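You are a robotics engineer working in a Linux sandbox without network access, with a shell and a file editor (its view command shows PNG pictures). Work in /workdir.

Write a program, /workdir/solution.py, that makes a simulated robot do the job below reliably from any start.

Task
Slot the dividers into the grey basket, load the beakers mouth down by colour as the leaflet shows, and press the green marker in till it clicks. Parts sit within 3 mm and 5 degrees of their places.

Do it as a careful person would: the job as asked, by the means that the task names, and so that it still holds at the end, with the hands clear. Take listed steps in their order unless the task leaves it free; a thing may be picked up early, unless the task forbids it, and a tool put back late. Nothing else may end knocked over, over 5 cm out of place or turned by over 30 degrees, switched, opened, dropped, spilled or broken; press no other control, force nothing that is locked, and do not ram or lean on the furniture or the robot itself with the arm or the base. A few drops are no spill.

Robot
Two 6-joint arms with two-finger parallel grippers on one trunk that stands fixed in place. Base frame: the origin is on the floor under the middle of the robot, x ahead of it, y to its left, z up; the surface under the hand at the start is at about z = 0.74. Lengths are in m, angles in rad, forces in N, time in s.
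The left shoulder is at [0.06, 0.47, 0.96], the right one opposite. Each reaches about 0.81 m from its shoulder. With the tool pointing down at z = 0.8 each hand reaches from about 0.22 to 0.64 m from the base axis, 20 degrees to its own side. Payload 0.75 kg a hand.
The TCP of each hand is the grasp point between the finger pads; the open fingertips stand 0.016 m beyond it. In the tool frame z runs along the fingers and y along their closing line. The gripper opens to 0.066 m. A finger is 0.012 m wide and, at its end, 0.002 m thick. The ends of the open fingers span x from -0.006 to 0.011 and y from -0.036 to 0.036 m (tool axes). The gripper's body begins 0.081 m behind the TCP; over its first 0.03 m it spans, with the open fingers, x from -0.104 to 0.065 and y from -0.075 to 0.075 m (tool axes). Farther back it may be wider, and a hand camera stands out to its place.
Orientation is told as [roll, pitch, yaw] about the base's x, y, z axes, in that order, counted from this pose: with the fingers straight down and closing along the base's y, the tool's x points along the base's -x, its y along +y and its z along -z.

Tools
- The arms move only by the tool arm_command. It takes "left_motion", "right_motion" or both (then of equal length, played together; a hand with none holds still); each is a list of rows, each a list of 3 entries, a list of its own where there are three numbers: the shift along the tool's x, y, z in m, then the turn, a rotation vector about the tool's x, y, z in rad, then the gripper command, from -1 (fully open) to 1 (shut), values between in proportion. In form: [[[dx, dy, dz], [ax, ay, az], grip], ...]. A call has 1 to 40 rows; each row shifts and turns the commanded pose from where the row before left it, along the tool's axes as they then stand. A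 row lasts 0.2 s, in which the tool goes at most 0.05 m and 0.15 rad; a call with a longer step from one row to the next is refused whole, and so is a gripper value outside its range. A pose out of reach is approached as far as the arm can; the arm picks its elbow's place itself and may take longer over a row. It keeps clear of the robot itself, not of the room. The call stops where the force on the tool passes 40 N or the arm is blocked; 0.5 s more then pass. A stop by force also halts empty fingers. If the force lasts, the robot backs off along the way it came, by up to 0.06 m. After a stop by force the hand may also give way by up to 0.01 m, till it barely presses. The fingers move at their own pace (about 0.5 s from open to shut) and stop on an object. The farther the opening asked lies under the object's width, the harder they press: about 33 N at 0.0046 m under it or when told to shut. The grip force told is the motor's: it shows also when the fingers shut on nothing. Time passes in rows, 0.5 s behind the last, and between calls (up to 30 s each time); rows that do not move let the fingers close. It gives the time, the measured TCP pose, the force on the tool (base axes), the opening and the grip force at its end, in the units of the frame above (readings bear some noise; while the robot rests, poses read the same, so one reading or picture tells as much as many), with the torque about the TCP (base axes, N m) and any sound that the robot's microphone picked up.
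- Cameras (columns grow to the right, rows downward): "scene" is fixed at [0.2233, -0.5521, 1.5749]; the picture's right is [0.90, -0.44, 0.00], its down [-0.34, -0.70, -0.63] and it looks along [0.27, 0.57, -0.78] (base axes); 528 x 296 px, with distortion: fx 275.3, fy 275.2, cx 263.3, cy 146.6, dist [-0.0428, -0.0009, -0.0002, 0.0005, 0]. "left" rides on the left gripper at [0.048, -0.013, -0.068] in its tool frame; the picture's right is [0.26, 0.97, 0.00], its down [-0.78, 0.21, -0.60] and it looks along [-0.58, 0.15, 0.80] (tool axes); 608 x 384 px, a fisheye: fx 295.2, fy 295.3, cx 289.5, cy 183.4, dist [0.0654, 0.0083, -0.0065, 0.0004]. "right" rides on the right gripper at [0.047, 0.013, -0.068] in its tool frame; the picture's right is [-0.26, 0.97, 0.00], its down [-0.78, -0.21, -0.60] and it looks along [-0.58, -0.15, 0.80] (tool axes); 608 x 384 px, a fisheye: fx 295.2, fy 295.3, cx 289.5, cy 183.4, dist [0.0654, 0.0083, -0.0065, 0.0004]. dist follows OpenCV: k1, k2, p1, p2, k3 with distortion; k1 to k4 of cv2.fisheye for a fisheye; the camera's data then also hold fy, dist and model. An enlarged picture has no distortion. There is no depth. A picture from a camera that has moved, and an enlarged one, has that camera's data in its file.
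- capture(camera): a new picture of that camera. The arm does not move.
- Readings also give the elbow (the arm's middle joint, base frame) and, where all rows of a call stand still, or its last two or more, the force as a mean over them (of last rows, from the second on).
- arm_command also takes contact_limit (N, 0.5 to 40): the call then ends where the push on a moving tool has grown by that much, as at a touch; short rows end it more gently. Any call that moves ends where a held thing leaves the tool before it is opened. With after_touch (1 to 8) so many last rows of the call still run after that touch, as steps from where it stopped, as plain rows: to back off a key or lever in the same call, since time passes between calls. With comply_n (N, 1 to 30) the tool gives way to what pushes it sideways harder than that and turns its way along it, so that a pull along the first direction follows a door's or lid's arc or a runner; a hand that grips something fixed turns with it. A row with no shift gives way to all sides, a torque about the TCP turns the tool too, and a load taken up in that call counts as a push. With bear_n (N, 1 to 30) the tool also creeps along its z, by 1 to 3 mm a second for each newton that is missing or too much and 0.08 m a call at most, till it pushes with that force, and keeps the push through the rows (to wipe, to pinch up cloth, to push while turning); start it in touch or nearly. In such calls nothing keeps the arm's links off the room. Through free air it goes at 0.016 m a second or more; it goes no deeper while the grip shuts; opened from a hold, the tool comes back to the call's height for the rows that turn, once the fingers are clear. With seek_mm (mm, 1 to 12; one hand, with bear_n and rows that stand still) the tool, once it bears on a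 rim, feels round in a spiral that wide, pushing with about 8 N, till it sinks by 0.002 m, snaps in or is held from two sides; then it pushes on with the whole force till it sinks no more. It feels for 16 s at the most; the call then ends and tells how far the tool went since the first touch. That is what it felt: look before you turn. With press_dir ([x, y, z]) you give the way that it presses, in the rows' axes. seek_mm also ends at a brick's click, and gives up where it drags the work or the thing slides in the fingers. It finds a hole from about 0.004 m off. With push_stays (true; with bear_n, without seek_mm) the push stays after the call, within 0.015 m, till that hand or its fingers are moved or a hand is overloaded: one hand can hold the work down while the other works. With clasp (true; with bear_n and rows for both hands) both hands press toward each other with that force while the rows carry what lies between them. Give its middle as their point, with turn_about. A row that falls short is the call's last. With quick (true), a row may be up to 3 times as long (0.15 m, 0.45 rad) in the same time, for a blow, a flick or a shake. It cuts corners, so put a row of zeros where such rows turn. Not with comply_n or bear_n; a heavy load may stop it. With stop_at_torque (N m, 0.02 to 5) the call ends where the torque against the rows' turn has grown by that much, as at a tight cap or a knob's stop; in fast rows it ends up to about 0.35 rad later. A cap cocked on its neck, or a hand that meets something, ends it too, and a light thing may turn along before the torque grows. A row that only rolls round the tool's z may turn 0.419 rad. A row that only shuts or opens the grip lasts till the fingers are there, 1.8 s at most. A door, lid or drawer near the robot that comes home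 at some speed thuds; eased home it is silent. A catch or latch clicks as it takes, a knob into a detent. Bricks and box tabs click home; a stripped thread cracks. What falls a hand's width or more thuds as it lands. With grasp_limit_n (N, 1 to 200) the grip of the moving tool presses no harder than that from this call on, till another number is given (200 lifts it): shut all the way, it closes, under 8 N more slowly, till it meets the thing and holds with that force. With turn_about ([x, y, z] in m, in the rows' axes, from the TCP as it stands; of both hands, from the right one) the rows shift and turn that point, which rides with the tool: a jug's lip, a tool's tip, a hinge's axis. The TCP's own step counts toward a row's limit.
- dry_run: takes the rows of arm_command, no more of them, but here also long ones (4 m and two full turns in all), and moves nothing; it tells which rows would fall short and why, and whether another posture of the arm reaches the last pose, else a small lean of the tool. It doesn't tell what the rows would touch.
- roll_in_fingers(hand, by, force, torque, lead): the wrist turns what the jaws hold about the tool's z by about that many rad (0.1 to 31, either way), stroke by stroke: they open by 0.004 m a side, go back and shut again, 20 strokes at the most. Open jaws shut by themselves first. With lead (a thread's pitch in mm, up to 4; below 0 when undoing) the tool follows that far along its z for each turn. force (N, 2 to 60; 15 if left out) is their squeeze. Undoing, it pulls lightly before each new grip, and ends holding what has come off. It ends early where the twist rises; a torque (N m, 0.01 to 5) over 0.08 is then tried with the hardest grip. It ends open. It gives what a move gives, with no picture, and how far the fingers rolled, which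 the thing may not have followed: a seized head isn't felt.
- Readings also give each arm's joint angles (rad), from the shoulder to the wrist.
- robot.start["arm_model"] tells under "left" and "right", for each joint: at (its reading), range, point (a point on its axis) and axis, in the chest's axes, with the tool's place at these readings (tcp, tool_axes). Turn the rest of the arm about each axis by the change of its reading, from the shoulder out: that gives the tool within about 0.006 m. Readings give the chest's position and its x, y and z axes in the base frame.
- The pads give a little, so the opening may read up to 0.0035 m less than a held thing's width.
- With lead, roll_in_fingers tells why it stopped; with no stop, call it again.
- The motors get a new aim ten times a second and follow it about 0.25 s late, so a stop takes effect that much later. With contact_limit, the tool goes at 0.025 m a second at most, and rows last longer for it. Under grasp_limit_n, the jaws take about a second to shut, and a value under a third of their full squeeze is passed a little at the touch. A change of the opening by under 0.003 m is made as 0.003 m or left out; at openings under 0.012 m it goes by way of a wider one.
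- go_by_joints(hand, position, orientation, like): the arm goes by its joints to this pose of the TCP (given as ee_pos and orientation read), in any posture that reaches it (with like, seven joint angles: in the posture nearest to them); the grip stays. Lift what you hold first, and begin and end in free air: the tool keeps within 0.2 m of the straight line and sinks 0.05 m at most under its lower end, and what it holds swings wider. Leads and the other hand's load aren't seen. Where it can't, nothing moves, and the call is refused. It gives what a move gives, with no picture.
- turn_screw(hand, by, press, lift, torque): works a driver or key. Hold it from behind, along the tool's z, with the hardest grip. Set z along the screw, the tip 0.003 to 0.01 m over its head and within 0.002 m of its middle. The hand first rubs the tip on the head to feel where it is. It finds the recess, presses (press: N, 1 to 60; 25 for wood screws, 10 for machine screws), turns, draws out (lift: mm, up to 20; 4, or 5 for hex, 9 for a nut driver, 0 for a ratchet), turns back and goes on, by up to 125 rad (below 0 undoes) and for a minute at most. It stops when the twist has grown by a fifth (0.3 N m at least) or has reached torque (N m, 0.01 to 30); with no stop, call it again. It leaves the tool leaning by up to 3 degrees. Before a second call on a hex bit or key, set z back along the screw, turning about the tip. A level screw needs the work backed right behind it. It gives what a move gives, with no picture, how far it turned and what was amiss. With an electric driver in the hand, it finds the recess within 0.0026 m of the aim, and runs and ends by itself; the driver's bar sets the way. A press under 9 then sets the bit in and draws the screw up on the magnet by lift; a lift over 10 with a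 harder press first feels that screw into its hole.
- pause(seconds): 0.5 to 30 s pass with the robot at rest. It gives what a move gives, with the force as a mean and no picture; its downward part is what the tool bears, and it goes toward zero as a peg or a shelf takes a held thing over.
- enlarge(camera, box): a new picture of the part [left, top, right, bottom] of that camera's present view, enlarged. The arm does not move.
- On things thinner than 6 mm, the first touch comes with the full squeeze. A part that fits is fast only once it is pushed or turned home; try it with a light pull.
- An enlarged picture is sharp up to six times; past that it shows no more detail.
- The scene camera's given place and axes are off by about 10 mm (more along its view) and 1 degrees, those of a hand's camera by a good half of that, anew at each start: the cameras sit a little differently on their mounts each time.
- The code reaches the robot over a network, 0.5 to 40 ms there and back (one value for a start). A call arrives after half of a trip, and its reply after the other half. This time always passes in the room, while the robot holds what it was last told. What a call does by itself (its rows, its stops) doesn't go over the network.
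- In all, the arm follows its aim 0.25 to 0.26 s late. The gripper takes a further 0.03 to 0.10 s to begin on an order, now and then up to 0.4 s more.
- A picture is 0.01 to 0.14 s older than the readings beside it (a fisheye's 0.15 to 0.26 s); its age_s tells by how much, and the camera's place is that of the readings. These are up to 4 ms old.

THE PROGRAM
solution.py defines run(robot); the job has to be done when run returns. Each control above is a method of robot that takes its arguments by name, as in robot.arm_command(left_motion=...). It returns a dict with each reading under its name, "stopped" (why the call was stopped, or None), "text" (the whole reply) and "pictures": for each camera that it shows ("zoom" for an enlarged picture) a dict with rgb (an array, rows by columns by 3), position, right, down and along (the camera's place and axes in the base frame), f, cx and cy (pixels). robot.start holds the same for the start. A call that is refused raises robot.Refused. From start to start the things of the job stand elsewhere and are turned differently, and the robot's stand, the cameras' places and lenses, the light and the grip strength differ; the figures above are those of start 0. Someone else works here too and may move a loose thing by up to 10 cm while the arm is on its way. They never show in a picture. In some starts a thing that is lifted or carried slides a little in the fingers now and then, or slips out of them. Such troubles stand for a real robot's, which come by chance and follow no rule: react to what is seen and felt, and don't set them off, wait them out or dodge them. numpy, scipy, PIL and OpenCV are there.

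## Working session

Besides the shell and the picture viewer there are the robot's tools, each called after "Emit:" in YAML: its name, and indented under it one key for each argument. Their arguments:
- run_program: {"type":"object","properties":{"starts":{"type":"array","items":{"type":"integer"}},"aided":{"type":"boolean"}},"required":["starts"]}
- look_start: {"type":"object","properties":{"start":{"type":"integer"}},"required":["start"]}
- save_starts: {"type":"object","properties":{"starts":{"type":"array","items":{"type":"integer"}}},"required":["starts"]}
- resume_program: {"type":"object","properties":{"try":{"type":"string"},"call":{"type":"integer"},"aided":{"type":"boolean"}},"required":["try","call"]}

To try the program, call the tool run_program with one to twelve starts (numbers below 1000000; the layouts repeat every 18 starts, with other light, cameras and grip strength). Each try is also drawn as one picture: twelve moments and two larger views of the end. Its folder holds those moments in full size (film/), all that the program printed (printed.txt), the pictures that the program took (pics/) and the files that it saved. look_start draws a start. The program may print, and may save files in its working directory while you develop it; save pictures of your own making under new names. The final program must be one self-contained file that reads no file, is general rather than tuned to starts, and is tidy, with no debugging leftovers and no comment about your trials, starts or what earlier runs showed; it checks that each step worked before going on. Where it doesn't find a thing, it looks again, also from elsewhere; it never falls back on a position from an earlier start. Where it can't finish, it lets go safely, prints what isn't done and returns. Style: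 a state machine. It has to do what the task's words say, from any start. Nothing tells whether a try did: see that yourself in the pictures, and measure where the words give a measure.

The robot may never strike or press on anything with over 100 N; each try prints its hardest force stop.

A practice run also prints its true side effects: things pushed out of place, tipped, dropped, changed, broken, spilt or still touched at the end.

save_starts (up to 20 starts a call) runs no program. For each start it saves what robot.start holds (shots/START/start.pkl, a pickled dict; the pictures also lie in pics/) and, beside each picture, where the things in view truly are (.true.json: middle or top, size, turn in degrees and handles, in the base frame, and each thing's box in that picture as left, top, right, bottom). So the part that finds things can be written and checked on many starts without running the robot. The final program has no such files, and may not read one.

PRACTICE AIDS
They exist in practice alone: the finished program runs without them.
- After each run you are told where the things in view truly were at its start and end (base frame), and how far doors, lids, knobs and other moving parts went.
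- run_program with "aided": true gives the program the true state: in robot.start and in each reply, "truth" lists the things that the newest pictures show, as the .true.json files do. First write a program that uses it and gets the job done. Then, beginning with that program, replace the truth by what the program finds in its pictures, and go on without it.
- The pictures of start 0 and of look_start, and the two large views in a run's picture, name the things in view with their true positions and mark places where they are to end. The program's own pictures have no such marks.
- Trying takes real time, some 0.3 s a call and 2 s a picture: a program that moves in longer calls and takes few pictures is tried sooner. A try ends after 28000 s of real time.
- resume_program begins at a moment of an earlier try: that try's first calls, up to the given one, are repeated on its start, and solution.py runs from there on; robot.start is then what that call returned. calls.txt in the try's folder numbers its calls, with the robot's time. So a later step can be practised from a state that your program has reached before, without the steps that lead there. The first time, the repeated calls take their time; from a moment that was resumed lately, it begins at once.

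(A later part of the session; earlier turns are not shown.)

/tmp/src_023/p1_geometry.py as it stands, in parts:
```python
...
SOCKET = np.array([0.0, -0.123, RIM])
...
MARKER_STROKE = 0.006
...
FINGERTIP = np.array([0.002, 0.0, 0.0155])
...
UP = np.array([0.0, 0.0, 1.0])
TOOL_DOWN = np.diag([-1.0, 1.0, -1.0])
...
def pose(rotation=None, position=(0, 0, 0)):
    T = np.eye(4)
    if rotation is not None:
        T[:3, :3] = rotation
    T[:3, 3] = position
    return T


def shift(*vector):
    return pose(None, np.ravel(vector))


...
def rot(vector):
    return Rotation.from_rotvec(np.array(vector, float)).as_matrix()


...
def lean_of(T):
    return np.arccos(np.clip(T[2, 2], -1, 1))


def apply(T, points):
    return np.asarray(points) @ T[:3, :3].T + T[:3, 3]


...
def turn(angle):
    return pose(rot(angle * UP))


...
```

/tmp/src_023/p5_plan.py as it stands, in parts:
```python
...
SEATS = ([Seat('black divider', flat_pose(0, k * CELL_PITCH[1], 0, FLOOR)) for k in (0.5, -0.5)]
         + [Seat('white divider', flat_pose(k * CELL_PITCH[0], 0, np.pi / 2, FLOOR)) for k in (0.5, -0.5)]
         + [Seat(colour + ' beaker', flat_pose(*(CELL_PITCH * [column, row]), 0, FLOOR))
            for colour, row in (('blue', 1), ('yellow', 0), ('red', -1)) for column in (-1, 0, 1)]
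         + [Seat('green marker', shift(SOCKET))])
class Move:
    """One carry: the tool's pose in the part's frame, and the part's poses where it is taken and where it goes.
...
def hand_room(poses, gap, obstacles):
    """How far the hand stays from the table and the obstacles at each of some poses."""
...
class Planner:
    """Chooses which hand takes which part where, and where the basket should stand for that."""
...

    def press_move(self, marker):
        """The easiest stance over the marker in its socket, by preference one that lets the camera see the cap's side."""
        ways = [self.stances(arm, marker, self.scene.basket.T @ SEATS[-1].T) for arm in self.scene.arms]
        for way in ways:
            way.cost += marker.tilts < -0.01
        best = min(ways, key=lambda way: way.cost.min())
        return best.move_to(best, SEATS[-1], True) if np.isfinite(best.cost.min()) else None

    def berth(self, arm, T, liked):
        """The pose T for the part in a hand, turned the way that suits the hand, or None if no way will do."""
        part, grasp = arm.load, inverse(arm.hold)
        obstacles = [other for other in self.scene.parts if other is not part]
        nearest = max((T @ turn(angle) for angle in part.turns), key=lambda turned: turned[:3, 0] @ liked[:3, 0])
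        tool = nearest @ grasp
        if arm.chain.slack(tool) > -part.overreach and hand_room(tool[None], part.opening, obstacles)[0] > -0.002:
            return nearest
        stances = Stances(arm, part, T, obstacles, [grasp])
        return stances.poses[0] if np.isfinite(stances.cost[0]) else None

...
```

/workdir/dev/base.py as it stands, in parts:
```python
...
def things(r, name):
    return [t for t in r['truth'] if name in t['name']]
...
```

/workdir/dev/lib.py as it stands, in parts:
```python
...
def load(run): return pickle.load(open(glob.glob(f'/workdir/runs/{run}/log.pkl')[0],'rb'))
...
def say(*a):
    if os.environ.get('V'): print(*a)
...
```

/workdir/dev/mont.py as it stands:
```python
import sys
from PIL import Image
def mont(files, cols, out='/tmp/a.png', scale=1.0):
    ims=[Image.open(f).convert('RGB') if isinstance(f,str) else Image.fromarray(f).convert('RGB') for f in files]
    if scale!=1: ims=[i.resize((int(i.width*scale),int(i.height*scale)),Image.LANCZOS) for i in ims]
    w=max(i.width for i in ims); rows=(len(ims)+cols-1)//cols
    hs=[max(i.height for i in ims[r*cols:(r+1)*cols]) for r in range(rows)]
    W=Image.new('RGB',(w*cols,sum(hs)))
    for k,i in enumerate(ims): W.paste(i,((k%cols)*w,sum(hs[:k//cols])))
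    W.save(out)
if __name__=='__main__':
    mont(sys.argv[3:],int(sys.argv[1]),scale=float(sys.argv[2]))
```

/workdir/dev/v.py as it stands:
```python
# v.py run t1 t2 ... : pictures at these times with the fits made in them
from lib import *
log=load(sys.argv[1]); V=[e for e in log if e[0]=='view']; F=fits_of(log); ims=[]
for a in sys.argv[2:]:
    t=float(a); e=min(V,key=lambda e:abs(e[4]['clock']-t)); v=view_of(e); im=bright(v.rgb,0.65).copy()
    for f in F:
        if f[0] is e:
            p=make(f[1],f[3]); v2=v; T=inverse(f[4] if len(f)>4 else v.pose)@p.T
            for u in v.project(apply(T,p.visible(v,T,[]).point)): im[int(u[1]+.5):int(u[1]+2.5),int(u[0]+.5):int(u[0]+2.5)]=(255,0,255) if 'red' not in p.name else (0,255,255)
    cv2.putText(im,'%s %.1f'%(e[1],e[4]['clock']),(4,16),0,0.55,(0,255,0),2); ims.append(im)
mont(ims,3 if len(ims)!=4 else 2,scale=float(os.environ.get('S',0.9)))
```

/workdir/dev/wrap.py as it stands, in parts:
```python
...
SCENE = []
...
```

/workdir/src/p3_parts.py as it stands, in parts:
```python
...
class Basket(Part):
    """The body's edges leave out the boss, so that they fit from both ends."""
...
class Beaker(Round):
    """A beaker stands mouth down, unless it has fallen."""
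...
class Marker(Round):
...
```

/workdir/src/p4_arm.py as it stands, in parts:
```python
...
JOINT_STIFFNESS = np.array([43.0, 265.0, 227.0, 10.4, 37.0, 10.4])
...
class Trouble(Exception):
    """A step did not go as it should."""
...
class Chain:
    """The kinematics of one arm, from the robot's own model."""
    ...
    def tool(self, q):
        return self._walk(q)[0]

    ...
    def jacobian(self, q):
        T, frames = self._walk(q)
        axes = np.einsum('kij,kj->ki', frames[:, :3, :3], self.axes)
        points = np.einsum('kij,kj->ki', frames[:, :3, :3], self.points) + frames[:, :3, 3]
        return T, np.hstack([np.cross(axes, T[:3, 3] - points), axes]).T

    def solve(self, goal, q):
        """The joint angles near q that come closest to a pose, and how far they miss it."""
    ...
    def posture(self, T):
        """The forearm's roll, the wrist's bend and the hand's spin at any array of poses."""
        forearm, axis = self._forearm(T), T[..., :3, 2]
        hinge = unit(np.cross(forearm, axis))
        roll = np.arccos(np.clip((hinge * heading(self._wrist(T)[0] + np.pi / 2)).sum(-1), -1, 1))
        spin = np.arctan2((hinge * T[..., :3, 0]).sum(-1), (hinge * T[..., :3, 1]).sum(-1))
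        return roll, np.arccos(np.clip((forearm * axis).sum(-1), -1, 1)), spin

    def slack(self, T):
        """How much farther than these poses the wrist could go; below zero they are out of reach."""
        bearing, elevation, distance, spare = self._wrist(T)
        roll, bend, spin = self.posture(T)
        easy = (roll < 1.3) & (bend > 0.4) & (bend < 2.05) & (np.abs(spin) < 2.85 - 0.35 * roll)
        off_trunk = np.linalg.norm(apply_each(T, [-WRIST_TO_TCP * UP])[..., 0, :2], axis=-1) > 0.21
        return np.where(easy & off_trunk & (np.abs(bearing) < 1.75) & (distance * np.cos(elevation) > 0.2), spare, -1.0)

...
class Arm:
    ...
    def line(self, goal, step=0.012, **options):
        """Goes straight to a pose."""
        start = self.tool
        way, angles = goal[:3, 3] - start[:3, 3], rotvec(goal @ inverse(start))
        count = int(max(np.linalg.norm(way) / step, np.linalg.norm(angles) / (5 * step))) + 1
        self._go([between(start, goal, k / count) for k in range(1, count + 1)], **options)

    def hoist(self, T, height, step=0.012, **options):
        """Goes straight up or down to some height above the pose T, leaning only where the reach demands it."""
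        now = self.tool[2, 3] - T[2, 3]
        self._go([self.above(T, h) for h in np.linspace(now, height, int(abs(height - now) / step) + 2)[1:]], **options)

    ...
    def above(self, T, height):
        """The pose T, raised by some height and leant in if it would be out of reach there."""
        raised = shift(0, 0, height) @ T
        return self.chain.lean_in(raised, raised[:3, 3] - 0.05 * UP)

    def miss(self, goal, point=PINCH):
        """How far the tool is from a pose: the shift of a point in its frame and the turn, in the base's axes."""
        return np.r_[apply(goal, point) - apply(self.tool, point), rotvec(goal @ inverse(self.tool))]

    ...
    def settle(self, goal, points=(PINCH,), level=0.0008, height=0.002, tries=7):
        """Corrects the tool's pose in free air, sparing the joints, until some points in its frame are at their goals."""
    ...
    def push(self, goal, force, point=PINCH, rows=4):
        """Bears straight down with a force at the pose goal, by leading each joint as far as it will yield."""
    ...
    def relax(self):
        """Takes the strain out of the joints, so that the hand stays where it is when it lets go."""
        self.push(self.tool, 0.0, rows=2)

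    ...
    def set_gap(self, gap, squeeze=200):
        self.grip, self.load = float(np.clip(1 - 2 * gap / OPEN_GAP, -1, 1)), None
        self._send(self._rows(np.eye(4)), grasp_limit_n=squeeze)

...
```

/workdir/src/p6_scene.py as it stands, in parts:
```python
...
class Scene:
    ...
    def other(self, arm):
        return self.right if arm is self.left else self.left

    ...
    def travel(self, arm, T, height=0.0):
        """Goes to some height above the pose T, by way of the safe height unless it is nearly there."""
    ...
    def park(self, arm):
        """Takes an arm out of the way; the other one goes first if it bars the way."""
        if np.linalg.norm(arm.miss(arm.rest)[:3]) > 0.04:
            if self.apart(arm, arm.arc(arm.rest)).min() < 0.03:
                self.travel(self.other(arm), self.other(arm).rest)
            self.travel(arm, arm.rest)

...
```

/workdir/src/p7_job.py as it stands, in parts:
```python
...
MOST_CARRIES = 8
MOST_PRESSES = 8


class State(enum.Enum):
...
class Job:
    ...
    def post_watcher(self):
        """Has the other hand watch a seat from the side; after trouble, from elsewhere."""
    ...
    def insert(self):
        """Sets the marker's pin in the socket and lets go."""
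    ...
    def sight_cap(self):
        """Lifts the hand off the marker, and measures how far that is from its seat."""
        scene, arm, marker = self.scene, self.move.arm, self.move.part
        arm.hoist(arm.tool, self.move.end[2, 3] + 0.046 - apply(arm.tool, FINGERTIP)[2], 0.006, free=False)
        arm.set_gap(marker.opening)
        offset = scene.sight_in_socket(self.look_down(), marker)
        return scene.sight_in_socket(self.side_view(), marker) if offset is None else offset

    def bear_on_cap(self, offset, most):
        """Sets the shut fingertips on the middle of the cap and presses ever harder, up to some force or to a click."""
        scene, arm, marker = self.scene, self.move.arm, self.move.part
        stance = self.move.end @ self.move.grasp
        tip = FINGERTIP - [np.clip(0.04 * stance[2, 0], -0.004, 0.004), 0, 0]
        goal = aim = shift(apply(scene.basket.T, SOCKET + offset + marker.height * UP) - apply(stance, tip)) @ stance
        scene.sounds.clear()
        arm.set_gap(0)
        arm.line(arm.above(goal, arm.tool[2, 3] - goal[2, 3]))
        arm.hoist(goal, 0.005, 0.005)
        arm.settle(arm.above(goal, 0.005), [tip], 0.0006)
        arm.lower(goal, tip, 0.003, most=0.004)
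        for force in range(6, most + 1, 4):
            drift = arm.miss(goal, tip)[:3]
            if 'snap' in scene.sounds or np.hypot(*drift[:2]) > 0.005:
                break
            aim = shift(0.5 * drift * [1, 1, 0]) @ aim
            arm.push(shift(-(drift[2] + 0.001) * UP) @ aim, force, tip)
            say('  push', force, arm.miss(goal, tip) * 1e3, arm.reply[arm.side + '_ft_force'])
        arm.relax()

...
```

```bash
cd /workdir/dev; cat > t_p.py <<'E'
# t_p.py run t0 t1 : joints, lags during a press
from lib import *
log=load(sys.argv[1]); a,b=map(float,sys.argv[2:4]); clock=0
st=[e for e in log if e[0]=='start'][0][1]
for x in log:
    if x[0]=='call': clock=x[3]['clock']
    if x[0]=='note' and x[1]=='lag' and a<=clock<=b:
        ch=Chain(st['arm_model'][x[2]],np.array(st['chest position'])); T,J=ch.jacobian(x[3]); J[:3]+=np.cross(J[3:].T,T[:3,:3]@FINGERTIP).T
        lag=x[4]-x[3]; f=np.linalg.solve(J.T,lag*JOINT_STIFFNESS)
        print(clock,'q',x[3],'lag',np.degrees(lag),'tip',apply(T,FINGERTIP)*1e3,'f',np.round(f[:3],1),'read',x[5])
print('tool z',T[:3,2],'x',T[:3,0],'Jz',J[2],np.round(ch.posture(T),2))
E
python3 t_p.py 024_start73 1316 1323; python3 t_p.py 024_start75 1601 1613; python3 t_p.py 024_start66 1280 1293; S=1 python3 v.py 024_start75 1552.1 1591.9 1699.4 1523.6
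```

```text
1316.5 q [ 0.57  1.07  0.68  0.45  1.14 -1.18] lag [-0.07 -0.42  1.92 -0.26 -1.13 -0.46] tip [555.19  52.94 806.59] f [-102.9   65.7   -5.6] read [-2.2, 0.7, 2.4]
1317.4 q [ 0.57  1.06  0.7   0.45  1.13 -1.19] lag [-0.07 -2.16  1.44 -0.29 -0.49 -0.26] tip [554.76  53.53 806.9 ] f [-119.8   76.9    7.4] read [9.7, -5.3, 1.5]
1318.3 q [ 0.57  1.06  0.7   0.45  1.13 -1.19] lag [-0.01  0.3   1.07 -0.43 -0.45 -0.01] tip [554.72  53.5  806.81] f [-41.   26.   -5.9] read [-6.7, 5.2, 4.0]
1319.8 q [ 0.57  1.05  0.72  0.42  1.13 -1.18] lag [-0.22  0.62  1.97 -1.73  0.17 -0.15] tip [554.7   58.14 805.65] f [-67.5  44.  -10. ] read [9.2, -8.1, 12.8]
1321.3 q [ 0.58  1.05  0.72  0.39  1.14 -1.19] lag [-0.27  1.79  2.2  -2.08 -0.27  0.16] tip [553.77  60.56 805.55] f [-49.1  32.  -18.4] read [-3.1, 0.0, 13.4]
1322.4 q [ 0.58  1.05  0.71  0.39  1.14 -1.19] lag [-0.09 -1.55  1.84 -0.15 -1.04 -0.17] tip [554.39  59.86 806.85] f [-122.7   79.7    0.7] read [2.0, -2.0, 0.7]
tool z [ 0.02 -0.43 -0.9 ] x [ 0.08  0.9  -0.43] Jz [-0.   -0.64 -0.35  0.07 -0.04 -0.  ] [0.39 1.14 1.19]
1601.2 q [ 0.78  1.01  0.73 -0.08  1.14  0.26] lag [ 0.4  -0.08  2.63 -0.23 -1.62  0.39] tip [521.95  31.45 812.65] f [-98.7  97.4 -15.5] read [-5.1, 4.3, 3.4]
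1602.1 q [ 0.78  1.01  0.74 -0.08  1.12  0.26] lag [ 0.38  0.08  2.26 -0.03 -0.93  0.57] tip [523.5   30.25 812.38] f [-79.6  78.3 -13. ] read [3.7, -4.1, 11.1]
1603.6 q [ 0.78  1.    0.74 -0.07  1.12  0.26] lag [ 0.43  0.2   2.9   0.48 -0.29  0.44] tip [521.35  31.7  811.45] f [-96.1  94.5 -15.6] read [5.6, -5.8, 11.4]
1605.1 q [ 0.78  0.99  0.76 -0.07  1.12  0.26] lag [0.53 1.51 2.39 0.44 0.29 0.46] tip [520.17  32.85 811.35] f [-49.4  47.8 -18.7] read [9.0, -8.1, 15.8]
1606.7 q [ 0.78  1.    0.75 -0.06  1.13  0.26] lag [ 0.53  2.3   2.49  0.51 -0.03  0.46] tip [518.4   34.06 811.02] f [-38.6  37.1 -23.9] read [4.2, -1.9, 16.1]
1608.2 q [ 0.78  1.01  0.73 -0.07  1.15  0.26] lag [ 0.47  3.09  2.47  0.86 -0.06  0.23] tip [518.32  34.04 810.8 ] f [-22.7  21.6 -27.9] read [-1.9, 3.4, 18.7]
1609.7 q [ 0.78  1.02  0.71 -0.06  1.17  0.26] lag [ 0.48  3.77  2.67  1.06 -0.34  0.05] tip [518.18  34.11 810.68] f [-17.2  16.2 -32.7] read [-1.9, 4.1, 21.3]
1611.2 q [ 0.78  1.04  0.67 -0.06  1.2   0.26] lag [ 0.52  4.16  3.42  1.01 -1.05  0.14] tip [518.19  33.89 810.46] f [-41.3  39.8 -39.9] read [-5.9, 8.8, 26.9]
1612.7 q [ 0.78  1.04  0.66 -0.05  1.21  0.26] lag [ 0.54  5.3   2.66  1.03 -0.55  0.03] tip [518.33  33.9  810.35] f [ 17.1 -17.7 -39.9] read [-3.4, 5.7, 34.8]
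tool z [ 0.19 -0.12 -0.97] x [-0.84  0.49 -0.23] Jz [-0.   -0.63 -0.34 -0.01 -0.05  0.  ] [ 0.05  1.21 -0.26]
1282.1 q [ 1.14 -0.02  1.76 -0.09  1.02  0.1 ] lag [-0.54  0.62 -0.61  0.45 -0.58 -0.75] tip [ 252.08  -89.47 1011.31] f [ 9.2 15.7  3.8] read [-1.3, -3.8, -1.9]
1283.0 q [1.03 0.55 1.47 0.05 1.13 0.67] lag [ 0.09  0.72 -0.17 -0.27  0.31  0.29] tip [296.75  57.4  840.09] f [  7.3 -12.5  -3.6] read [0.3, 0.6, 1.8]
1283.7 q [1.02 0.55 1.47 0.06 1.13 0.67] lag [ 0.12  0.67 -0.14 -0.35  0.23  0.35] tip [296.62  57.51 839.89] f [  6.4 -11.1  -3.6] read [-0.4, 0.8, 0.7]
1285.8 q [1.02 0.55 1.47 0.05 1.13 0.67] lag [ 0.1   0.58 -0.09 -0.15  0.12  0.25] tip [296.94  58.06 839.39] f [ 5.2 -9.1 -3.4] read [1.5, -0.3, 1.4]
1286.8 q [1.02 0.56 1.45 0.05 1.14 0.67] lag [ 0.02  0.44 -0.57 -0.06  0.12  0.24] tip [298.47  57.09 839.1 ] f [  9.8 -16.3  -0.4] read [-2.7, 5.0, -0.6]
1288.5 q [1.02 0.59 1.48 0.06 1.08 0.67] lag [ 0.19  0.64  0.06 -0.16  0.18  0.46] tip [299.04  56.07 819.19] f [ 3.7 -6.9 -4.7] read [1.4, -1.9, 1.2]
1289.4 q [1.02 0.59 1.48 0.06 1.08 0.66] lag [ 0.18  0.54 -0.25 -0.28  0.41  0.66] tip [298.92  56.41 818.39] f [  6.6 -11.8  -2.6] read [-1.5, 0.3, 1.4]
1290.3 q [1.02 0.59 1.48 0.06 1.07 0.67] lag [ 0.2   0.71 -0.05 -0.24  0.24  0.23] tip [299.15  56.68 815.88] f [ 5.5 -9.8 -4.9] read [0.3, -0.9, 1.8]
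1291.2 q [1.02 0.6  1.48 0.06 1.07 0.67] lag [ 0.28  0.6  -0.68 -0.07 -0.03  0.23] tip [298.53  56.33 813.59] f [ 11.5 -19.8  -2.5] read [-2.7, 5.0, 1.4]
1292.8 q [1.02 0.6  1.48 0.06 1.07 0.67] lag [ 0.11  0.78  0.55 -0.5   0.2   0.39] tip [298.41  55.37 813.49] f [-0.7  0.5 -7.4] read [0.3, -1.3, 10.5]
tool z [-0.04 -0.02 -1.  ] x [-0.95  0.32  0.03] Jz [ 0.   -0.48 -0.26  0.01  0.    0.  ] [ 0.06  1.07 -0.67]
```

View /tmp/a.png

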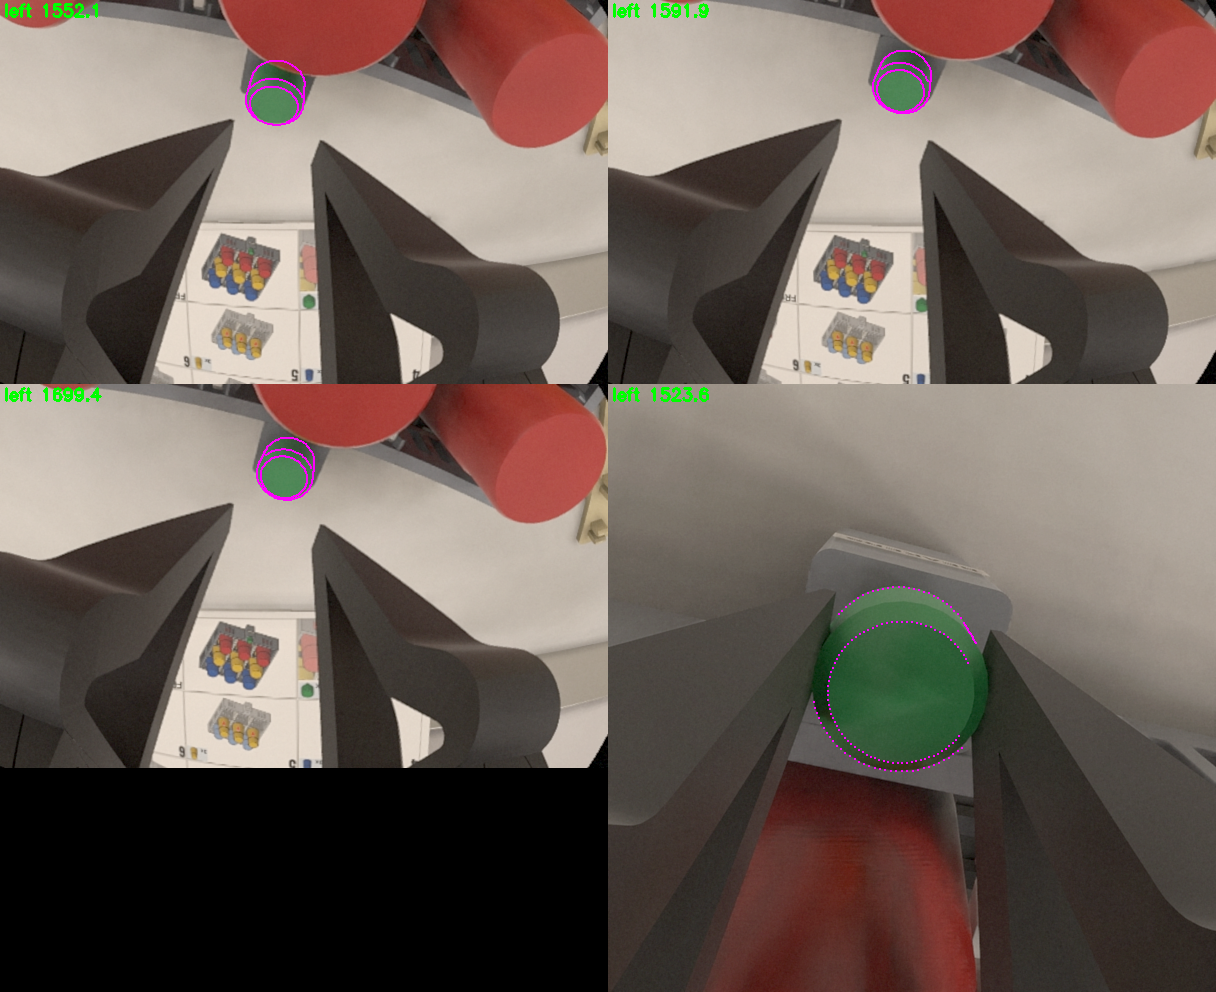

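```bash
cd /workdir; cat dev/x5.py; ls dev; grep -n "push" /tmp/src_0*/p7_job.py | head -20; sed -n '/^def block_fingers/,/^def fit_mount/p' src/p2_vision.py | head -50; grep -n "FINGER" src/p2_vision.py
```

```text
# marker only
_empty = Job.empty_seats
Job.empty_seats = lambda self: [s for s in _empty(self) if 'marker' in s.name]
Job.inspect = lambda self: (setattr(self, 'inspected', True), State.CHOOSE)[1]
base.py
e1.py
e2.py
e3.py
ed.py
fing.py
fing2.py
kin.pkl
kin.py
lay.py
lib.py
meas1.py
meas2.py
meas3.py
meas4.py
meas5.py
mont.py
moved.py
reach.py
s.sh
slides.py
st.py
sum.py
t_acc.py
t_arc.py
t_b.py
t_b2.py
t_b3.py
t_basket.py
t_bk.py
t_c.py
t_cal.py
t_cal1.py
t_cal2.py
t_d.py
t_e.py
t_e2.py
t_f.py
t_fric.py
t_g.py
t_h.py
t_h2.py
t_kin.py
t_kin2.py
t_l.py
t_m.py
t_mk.py
t_p.py
t_pl.py
t_plan.py
t_r.py
t_s.py
t_s2.py
t_s3.py
t_s4.py
t_scan.py
t_tr.py
t_v.py
v.py
vis0.py
wrap.py
x1.py
x2.py
x3.py
x4.py
x5.py
x6.py
/tmp/src_018/p7_job.py:263:                arm.push(goal, 4.0, middle)
/tmp/src_018/p7_job.py:306:                    arm.push(arm.above(goal, 0.002), force, apply(arm.hold, marker.middle))
/tmp/src_018/p7_job.py:307:                    say('  push', force, arm.miss(goal, pin) * 1e3, arm.reply[arm.side + '_ft_force'])
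/tmp/src_020/p7_job.py:273:                arm.push(goal, 4.0, middle)
/tmp/src_020/p7_job.py:350:                arm.push(shift(-0.002 * UP) @ goal, force, tip)
/tmp/src_020/p7_job.py:351:                say('  push', force, arm.miss(goal, tip) * 1e3, arm.reply[arm.side + '_ft_force'])
/tmp/src_021/p7_job.py:302:                arm.push(goal, 4.0, middle)
/tmp/src_021/p7_job.py:380:                arm.push(shift(-0.002 * UP) @ goal, force, tip)
/tmp/src_021/p7_job.py:381:                say('  push', force, arm.miss(goal, tip) * 1e3, arm.reply[arm.side + '_ft_force'])
/tmp/src_023/p7_job.py:325:                arm.push(goal, 4.0, middle)
/tmp/src_023/p7_job.py:401:            arm.push(shift(-(drift[2] + 0.001) * UP) @ aim, force, tip)
/tmp/src_023/p7_job.py:402:            say('  push', force, arm.miss(goal, tip) * 1e3, arm.reply[arm.side + '_ft_force'])
def block_fingers(view, mount, gap):
    for side in (-1, 1):
        for hull in FINGER_HULLS:
            view.block(view.outline(apply(inverse(mount), finger_points(hull, side, gap))), 5)


def finger_edges(gap):
    edges = Edges()
    for side in (-1, 1):
        for line, step, out in zip(FINGER_LINES, (0.002, 0.0011, 0.0024), ((0, side, 1), UP, (-1, -side, 0))):
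            a, b = finger_points(line, side, gap)
            edges.line(a + 0.08 * (b - a), b - 0.08 * (b - a), step, bright=out)
    return edges


def fit_mount(view, nominal, gap):
337:FINGER_LINES = (((0.01399, 0.01397, -0.01246), (0.00842, 0.00239, 0.01453)),
340:FINGER_HULLS = (((0.007, 0, 0.016), (0.007, 0.0025, 0.016), (-0.003, 0, 0.016), (0.015, 0.016, -0.016),
353:        for hull in FINGER_HULLS:
360:        for line, step, out in zip(FINGER_LINES, (0.002, 0.0011, 0.0024), ((0, side, 1), UP, (-1, -side, 0))):
```

```bash
cd /workdir; sed -n 286,325p /tmp/src_018/p7_job.py; sed -n 333,348p src/p2_vision.py; for s in 0 1 2 3 5; do grep -E " push |snap|held" runs/018_start$s/say.txt | tail -9 | cut -c1-110; echo; done; grep -E " push |snap" runs/024_start{66,67,68,69,70,71,72,74,76,77}/say.txt | sed 's/runs.024_start//; s/.say.txt//' | grep -A1 snap | grep push | cut -c1-100
```

```text
        if arm.miss(goal, foot)[2] < -0.008:
            raise Trouble('the beaker does not get down to the floor')
        return self.let_go()

    def press(self):
        """Sets the marker's pin in the socket and presses till it clicks."""
        scene, arm, marker = self.scene, self.move.arm, self.move.part
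        self.bring()
        self.measure_load(scene.look(arm, marker.corners(0.012)))
        for _ in range(3):
            self.come_to(PIN_LENGTH + 0.006, 0.0015)
            self.look_down()
            self.measure_load(scene.look(arm, marker.corners(0.012)))
            goal, pin = self.goal(), self.feet()[0]
            arm.settle(arm.above(goal, PIN_LENGTH + 0.003), [pin], 0.0005)
            arm.lower(arm.above(goal, 0.005), pin, 0.003, most=0.006)
            say('  in', arm.miss(goal, pin) * 1e3)
            if -arm.miss(goal, pin)[2] < PIN_LENGTH - 0.0015:
                arm.sounds.clear()
                for force in (10, 16, 21, 26, 31, 35):
                    arm.push(arm.above(goal, 0.002), force, apply(arm.hold, marker.middle))
                    say('  push', force, arm.miss(goal, pin) * 1e3, arm.reply[arm.side + '_ft_force'])
                    if arm.sounds:
                        return self.let_go()
                arm.relax()
            arm.hoist(goal, PIN_LENGTH + 0.012, 0.005, free=False)
        raise Trouble('the marker does not click')

    # -- Checking -------------------------------------------------------------------------------

    def check(self):
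        """Draws the hand back and looks where the part has come to rest."""
        scene, arm, part = self.scene, self.move.arm, self.move.part
        self.last_seen = part.place
        arm.hoist(arm.tool, HOVER - apply(arm.tool, PINCH)[2], 0.01)
        if isinstance(part, Divider):
            view = self.side_view()
            part.T, fit = part.locate_held(view, scene.parts, 0.0006)
            say('  seated %.2f %d' % (fit.match, fit.count))
            note('part', part.name, part.T, part.T, view.pose)
# The fingers, as the hand's own camera sees them
# ----------------------------------------------------------------------------------------------

# One finger in the tool's frame, y counted outwards from the tip's inner face.
FINGER_LINES = (((0.01399, 0.01397, -0.01246), (0.00842, 0.00239, 0.01453)),
                ((0.00485, 0.0001, 0.01544), (-0.00355, 0.0001, 0.01462)),
                ((-0.00179, 0.00021, 0.01349), (-0.02196, 0.00583, -0.04258)))
FINGER_HULLS = (((0.007, 0, 0.016), (0.007, 0.0025, 0.016), (-0.003, 0, 0.016), (0.015, 0.016, -0.016),
                 (0.016, 0.003, -0.016), (-0.026, 0.007, -0.05), (-0.026, 0.03, -0.05), (0.018, 0.03, -0.05)),
                tuple((x, y, z) for x, z in ((0.015, -0.016), (0.024, -0.028), (0.027, -0.037), (0.022, -0.05),
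                                             (0.02, -0.075), (-0.026, -0.075), (-0.026, -0.05))
                      for y in (0.005, 0.016 if z > -0.02 else 0.03)))


def finger_points(points, side, gap):
    return (np.array(points) + [0, gap / 2, 0]) * [1, side, 1]
1663.5   held left 1.00 72 [ 0.02  0.01  0.01 -0.08  0.06  0.  ]
1697.4   held left 1.00 72 [ 0.01  0.01  0.02 -0.62  2.09  0.  ]
1732.0   held left 1.00 71 [ 0.01  0.    0.02 -1.01  0.74  0.  ]
1766.4   held left 1.00 72 [-0.01 -0.01  0.01  0.36  1.68 -0.  ]
1774.8   held left 0.97 68 [-0.06  0.08  0.3   1.93 40.26  0.  ]
1790.9   held left 0.96 67 [-0.    0.    0.07  3.13  7.85  0.  ]
1801.9   push 10 [ 0.38  0.55 -4.66  6.67  0.56 -2.56] [2.2, -3.7, 11.9]
1803.5   [left_ heard: snap]
1803.5   push 16 [ 1.49 -0.84 -0.73  4.53 -5.27 -4.35] [2.6, -3.7, 15.5]

1098.5   held left 0.99 129 [ 0.09 -0.   -0.07  0.43  0.92 -0.  ]
1151.9   held right 0.96 124 [-0.73 -0.18 -0.62 -3.12  1.63 -0.08]
1158.7   held right 0.98 127 [ 0.09  0.01 -0.02 -0.21  0.99  0.  ]
1210.7   held right 1.00 102 [-0.4  -0.07 -1.01  1.93 -1.18 -0.  ]
1222.7   held right 1.00 102 [-0.12 -0.04  0.01  1.68 -2.29  0.  ]
1303.5   held left 1.00 76 [-0.24  0.32  0.56 -3.08 -7.53 -0.  ]
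1313.8   held left 0.96 72 [-0.03 -0.13  0.55  6.24  1.42 -0.  ]
1324.8   [left_ heard: snap]
1324.8   push 10 [  3.01   0.51  -0.11  27.14 -27.86 -17.53] [6.4, -1.4, 15.8]

2071.8   held left 0.88 112 [-0.68 -0.33  0.4   2.97 -8.8  -0.  ]
2131.7   held left 0.84 107 [-0.12  0.41  0.47 -9.13  7.54  0.  ]
2138.2   held left 0.85 110 [-0.44 -0.42  0.47  5.32 -5.26 -0.  ]
2217.2   held left 1.00 77 [  0.66   0.23   1.01 -10.35   3.61   0.  ]
2256.7   held left 1.00 75 [ 0.53  0.03 -0.12 -4.22  0.45  0.  ]
2294.2   held left 1.00 75 [ 0.53  0.02 -0.02 -1.6   1.88 -0.  ]
2301.8   held left 0.99 73 [-0.14 -0.17  0.61  6.53 -4.75 -0.  ]
2311.0   [left_ heard: snap]
2311.0   push 10 [  1.    -3.32   0.08 -21.24  11.69   7.93] [-0.9, -3.0, 11.5]

1508.0   held left 0.94 74 [  0.16   0.04  -0.19   0.61 -10.97   0.  ]
1520.4   push 10 [ 0.56  0.9  -5.33 12.51 -6.22 -3.82] [10.8, -9.8, 14.9]
1521.9   push 16 [  1.98  -0.24  -4.61  11.25 -11.11  -7.58] [10.7, -8.0, 18.6]
1523.5   push 21 [  5.21  -2.75  -2.56   0.16 -26.75  -9.72] [0.5, 0.3, 19.8]
1525.0   push 26 [  5.52  -2.85  -2.04   3.72 -30.72 -12.63] [5.8, -3.8, 22.5]
1526.5   push 31 [  8.59  -5.02   3.19  -7.1  -41.08  -7.81] [5.9, -5.7, 30.3]
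1528.0   push 35 [  8.72  -5.07   3.1   -5.43 -41.98  -6.36] [2.7, -2.8, 28.3]
1536.0   held left 0.88 57 [   2.54    0.04    8.31    0.49 -161.32    0.04]
1536.0 TROUBLE the green marker cannot be put down as it is held

2073.4   held right 0.87 97 [ 1.04 -0.53  0.81 -4.82 21.7   0.01]
2080.1   held right 0.96 114 [ 1.11  0.08 -0.54  6.38 10.9   0.  ]
2127.5   held left 1.00 111 [ 0.37  0.54  0.26 -0.7   5.98  0.72]
2133.3   held left 0.87 101 [-0.55 -0.03 -0.14 -0.39 -8.59 -0.  ]
2202.2   held left 0.99 73 [ 0.53  0.67 -0.07  1.35 46.01 -0.  ]
2208.9   held left 0.97 72 [ -0.45  -0.02   0.46  -1.9  -37.6    0.  ]
2223.8   push 10 [-1.4   1.42 -4.73  7.69  8.47  0.21] [4.4, -2.8, 11.4]
2225.4   [left_ heard: snap]
2225.4   push 16 [ 2.39 -1.2   0.34 -2.95 -3.99  0.34] [3.9, -3.1, 15.0]

66:1295.8   push 14 [-0.44 -1.86  3.58  0.9   3.28  2.37] [1.6, -2.4, 15.1]
67:1740.9   push 14 [ 1.53 -1.48  4.24 -6.25 -4.4   3.6 ] [3.1, -0.5, 12.9]
68:1527.1   push 14 [ 0.05 -1.59  2.03 -3.11  0.54  1.34] [3.1, -6.2, 15.1]
69:1637.8   push 22 [  2.5    1.07   5.12  14.07 -19.89  -3.24] [-4.4, -2.3, 20.3]
70:1220.0   push 10 [ 0.42 -1.33  3.42 -0.54  1.   -1.51] [0.9, -1.1, 10.4]
71:1149.9   push 14 [ 1.12  0.1   0.98 -1.34  0.29  1.81] [4.0, 3.7, 12.5]
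72:1478.3   push 14 [  1.59  -1.55   5.18 -10.29  -3.72   4.24] [-3.6, 2.7, 14.9]
74:1377.6   push 10 [ 0.01 -0.58  4.35 -4.27  4.49  0.12] [7.1, 6.9, 13.1]
76:1478.4   push 10 [ 2.4   0.44  3.32  0.99 -5.84 -1.25] [3.5, -2.8, 11.6]
77:1507.5   push 14 [ 0.91 -1.12  4.27 -3.24 -2.68 -1.14] [1.2, 0.1, 14.5]
```

```bash
cd /workdir; cat > /tmp/e.py <<'E'
import sys; sys.path.insert(0,'/workdir/dev')
from ed import sub
s=open('/workdir/src/p5_plan.py').read()
a=s.index('    def press_move'); b=s.index('    def berth')
s=s[:a]+'''    def press_move(self, marker):
        """The easiest stance that has the shut fingers' edge flat on the seated marker and little twist on the forearm."""
        seat, others = self.scene.basket.T @ SEATS[-1].T, [part for part in self.scene.parts if part is not marker]
        grasps = np.array([turn(yaw) @ shift(marker.height * UP) @ pose(rot([lean, 0, 0]) @ TOOL_DOWN)
                           @ shift(-FINGERTIP - [0, np.clip(0.04 * lean, -0.002, 0.002), 0])
                           for yaw in marker.turns for lean in np.arange(-12, 13) * 0.05])
        facing_away = 0.3 * grasps[:, 1, 0]
        costs = np.array([stance_costs(arm, seat @ grasps, 0, others, 0.006) + 6 * arm.chain.posture(seat @ grasps)[0] ** 2
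                          + facing_away for arm in self.scene.arms])
        side, k = np.unravel_index(costs.argmin(), costs.shape)
        say('press', side, 'cost %.1f lean %.2f' % (costs.min(), lean_of(grasps[k] @ pose(TOOL_DOWN))), np.array(self.scene.arms[side].chain.posture(seat @ grasps[k])), self.scene.arms[side].chain.slack(seat @ grasps[k]), hand_room((seat @ grasps[k])[None], 0, others))
        return Move(self.scene.arms[side], marker, grasps[k], seat, seat, SEATS[-1], True) if np.isfinite(costs.min()) else None

'''+s[b:]
open('/workdir/src/p5_plan.py','w').write(s)
s=open('/workdir/src/p7_job.py').read()
a=s.index('    def bear_on_cap'); b=s.index('    # -- Checking')
s=s[:a]+'''    def bear_on_cap(self, offset, upright, most):
        """Sets the shut fingertips on the cap, draws it upright and presses ever harder while it stays so, till it clicks."""
        scene, arm, axes = self.scene, self.move.arm, self.scene.basket.T[:3, :3]
        stance = scene.basket.T @ self.move.seat.T @ self.move.grasp
        goal = aim = shift(axes @ [*upright, offset[2]]) @ stance
        touch, force = shift(axes @ [*(CAP_LEVER * (offset[:2] - upright)), 0]) @ goal, 3
        scene.sounds.clear()
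        arm.set_gap(0)
        arm.line(arm.above(touch, arm.tool[2, 3] - touch[2, 3]))
        arm.hoist(touch, 0.004, 0.005)
        arm.settle(arm.above(touch, 0.004), [FINGERTIP], 0.0005, 0.001)
        arm.line(touch, 0.002, free=False)
        say('  touch', arm.miss(touch, FINGERTIP) * 1e3, (touch - goal)[:2, 3] * 1e3)
        arm.push(touch, force, FINGERTIP)
        say('  push', force, arm.miss(touch, FINGERTIP) * 1e3, arm.reply[arm.side + '_ft_force'])
        for _ in range(16):
            arm.push(shift(-(arm.miss(goal, FINGERTIP)[2] + 0.001) * UP) @ aim, force, FINGERTIP)
            say('  push', force, arm.miss(goal, FINGERTIP) * 1e3, arm.reply[arm.side + '_ft_force'])
            drift = arm.miss(goal, FINGERTIP)[:2]
            aim = shift(*(0.6 * drift), 0) @ aim
            force += 3 * (np.linalg.norm(drift) < 0.0012)
            if 'snap' in scene.sounds or force > most or np.linalg.norm(drift) > 0.005:
                break
        arm.relax()

    def press(self):
        """Presses the marker in till it clicks, and looks that it stays down."""
        scene, arm, marker, upright = self.scene, self.move.arm, self.move.part, None
        scene.park(scene.other(arm))
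        scene.travel(arm, self.move.end @ self.move.grasp, 0.03)
        self.post_watcher()
        while True:
            offset = self.sight_cap()
            if 'snap' in scene.sounds and (offset is None or offset[2] < 0.75 * MARKER_STROKE):
                marker.T, marker.unfinished, marker.fixed = scene.basket.T @ shift(SOCKET), False, True
                say('placed', marker.name, [0], offset)
                return State.CHOOSE
            self.counts['presses'] += 1
            if offset is None or self.counts['presses'] > MOST_PRESSES:
                scene.things.remove(marker)
                raise Trouble('the marker has not clicked')
            upright = 0.6 * offset[:2] if upright is None else 0.5 * upright
            self.bear_on_cap(offset, upright, min(22 + 3 * self.counts['presses'], 34))

'''+s[b:]
s=s.replace("MOST_PRESSES = 8\n","MOST_PRESSES = 8\nCAP_LEVER = 1.6\n")
open('/workdir/src/p7_job.py','w').write(s)
E
python3 /tmp/e.py; cat >> dev/x5.py <<'E'
_costs = stance_costs
def stance_costs(arm, poses, gap, obstacles, spare=0.0):
    B = SCENE[0].basket.T
    if gap in (0, Marker.opening): obstacles = list(obstacles) + [Beaker('red', B @ s.T) for s in SEATS if 'beaker' in s.name]
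    return _costs(arm, poses, gap, obstacles, spare)
E
cat > dev/t_pm.py <<'E'
# press stances for the final basket poses of logged runs
from lib import *
import os; os.environ['V']='1'
class A:
    holds=False; mishaps=[]
    def __init__(s,st,side): s.side=side; s.chain=Chain(st['arm_model'][side],np.array(st['chest position']))
class Sc(Scene):
    def __init__(s): s.stand=None; s.things=[]
for d in sum((sorted(glob.glob(f'/workdir/runs/{r}*')) for r in sys.argv[1:]),[]):
    log=pickle.load(open(d+'/log.pkl','rb')); st=[e for e in log if e[0]=='start'][0][1]
    e=[e for e in log if e[0]=='view'][-1]; sc=Sc(); sc.arms=sc.left,sc.right=A(st,'left'),A(st,'right'); sc.basket=Basket(e[4]['parts'][0][1])
    sc.things=[Beaker('red',sc.basket.T@s.T) for s in SEATS if 'beaker' in s.name]
    print(d[-7:],apply(sc.basket.T,SOCKET),end=' '); m=Planner(sc).press_move(Marker(np.eye(4)))
    T=m.grasp; P=apply(T,[[0.002,0.002,0.0155],[0.002,-0.002,0.0155]]); 
print(P*1e3)
E
cd dev; python3 t_pm.py 024
```

```text
start66 [0.3  0.06 0.79] press 0 cost -0.2 lean 0.00 [ 0.    1.05 -0.66] 0.11777850045457539 [0.01]
start67 [0.41 0.23 0.79] press 0 cost -0.3 lean 0.00 [ 0.    0.94 -0.39] 0.16995004105392325 [0.01]
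start68 [0.35 0.03 0.79] press 0 cost -0.3 lean 0.00 [ 0.    1.19 -0.51] 0.07007634344722657 [0.01]
start69 [ 0.46 -0.01  0.79] press 1 cost 0.1 lean 0.20 [ 0.1   1.16 -1.04] 0.031090960926803635 [0.01]
start70 [0.35 0.04 0.79] press 0 cost -0.2 lean 0.00 [ 0.    1.15 -0.6 ] 0.08153163902380556 [0.01]
start71 [ 0.39 -0.08  0.79] press 1 cost -0.3 lean 0.00 [ 0.    1.14 -0.46] 0.08735179528220927 [0.01]
start72 [0.34 0.03 0.79] press 1 cost -0.2 lean 0.05 [0.04 1.31 0.73] 0.030564321503627756 [0.01]
start73 [0.55 0.06 0.79] press 0 cost 0.9 lean 0.35 [0.16 1.01 2.02] 0.027899271554988614 [0.01]
start74 [ 0.44 -0.04  0.79] press 1 cost -0.2 lean 0.05 [ 0.05  1.31 -0.48] 0.031426569534214965 [0.01]
start75 [0.52 0.03 0.79] press 1 cost 1.0 lean 0.45 [ 0.03  0.9  -1.64] 0.01886741258546043 [0.01]
start76 [0.53 0.25 0.79] press 0 cost -0.2 lean 0.00 [0.   1.17 0.67] 0.07556639850743019 [0.01]
start77 [0.46 0.19 0.79] press 0 cost -0.3 lean 0.00 [0.   1.08 0.41] 0.10947462611579628 [0.01]
[[-1.85 -0.77 15.  ]
 [ 1.85  0.77 15.  ]]
```

```bash
cd /workdir; cat build.sh; wc -l src/*.py; cat dev/x5.py
```

```text
#!/bin/bash
# build.sh            -> final program;  build.sh dev [extra.py] -> with logging (and another run())
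cd /workdir
if [ "$1" = dev ]; then cat src/p*.py $2 dev/wrap.py > solution.py
else cat src/p*.py | grep -v -E '^\s*(say|note)\(' > solution.py; fi
python3 -m py_compile solution.py && rm -rf __pycache__ && wc -l solution.py
   158 src/p1_geometry.py
   374 src/p2_vision.py
   523 src/p3_parts.py
   422 src/p4_arm.py
   335 src/p5_plan.py
   443 src/p6_scene.py
   513 src/p7_job.py
  2768 total


# marker only
_empty = Job.empty_seats
Job.empty_seats = lambda self: [s for s in _empty(self) if 'marker' in s.name]
Job.inspect = lambda self: (setattr(self, 'inspected', True), State.CHOOSE)[1]
_costs = stance_costs
def stance_costs(arm, poses, gap, obstacles, spare=0.0):
    B = SCENE[0].basket.T
    if gap in (0, Marker.opening): obstacles = list(obstacles) + [Beaker('red', B @ s.T) for s in SEATS if 'beaker' in s.name]
    return _costs(arm, poses, gap, obstacles, spare)
```

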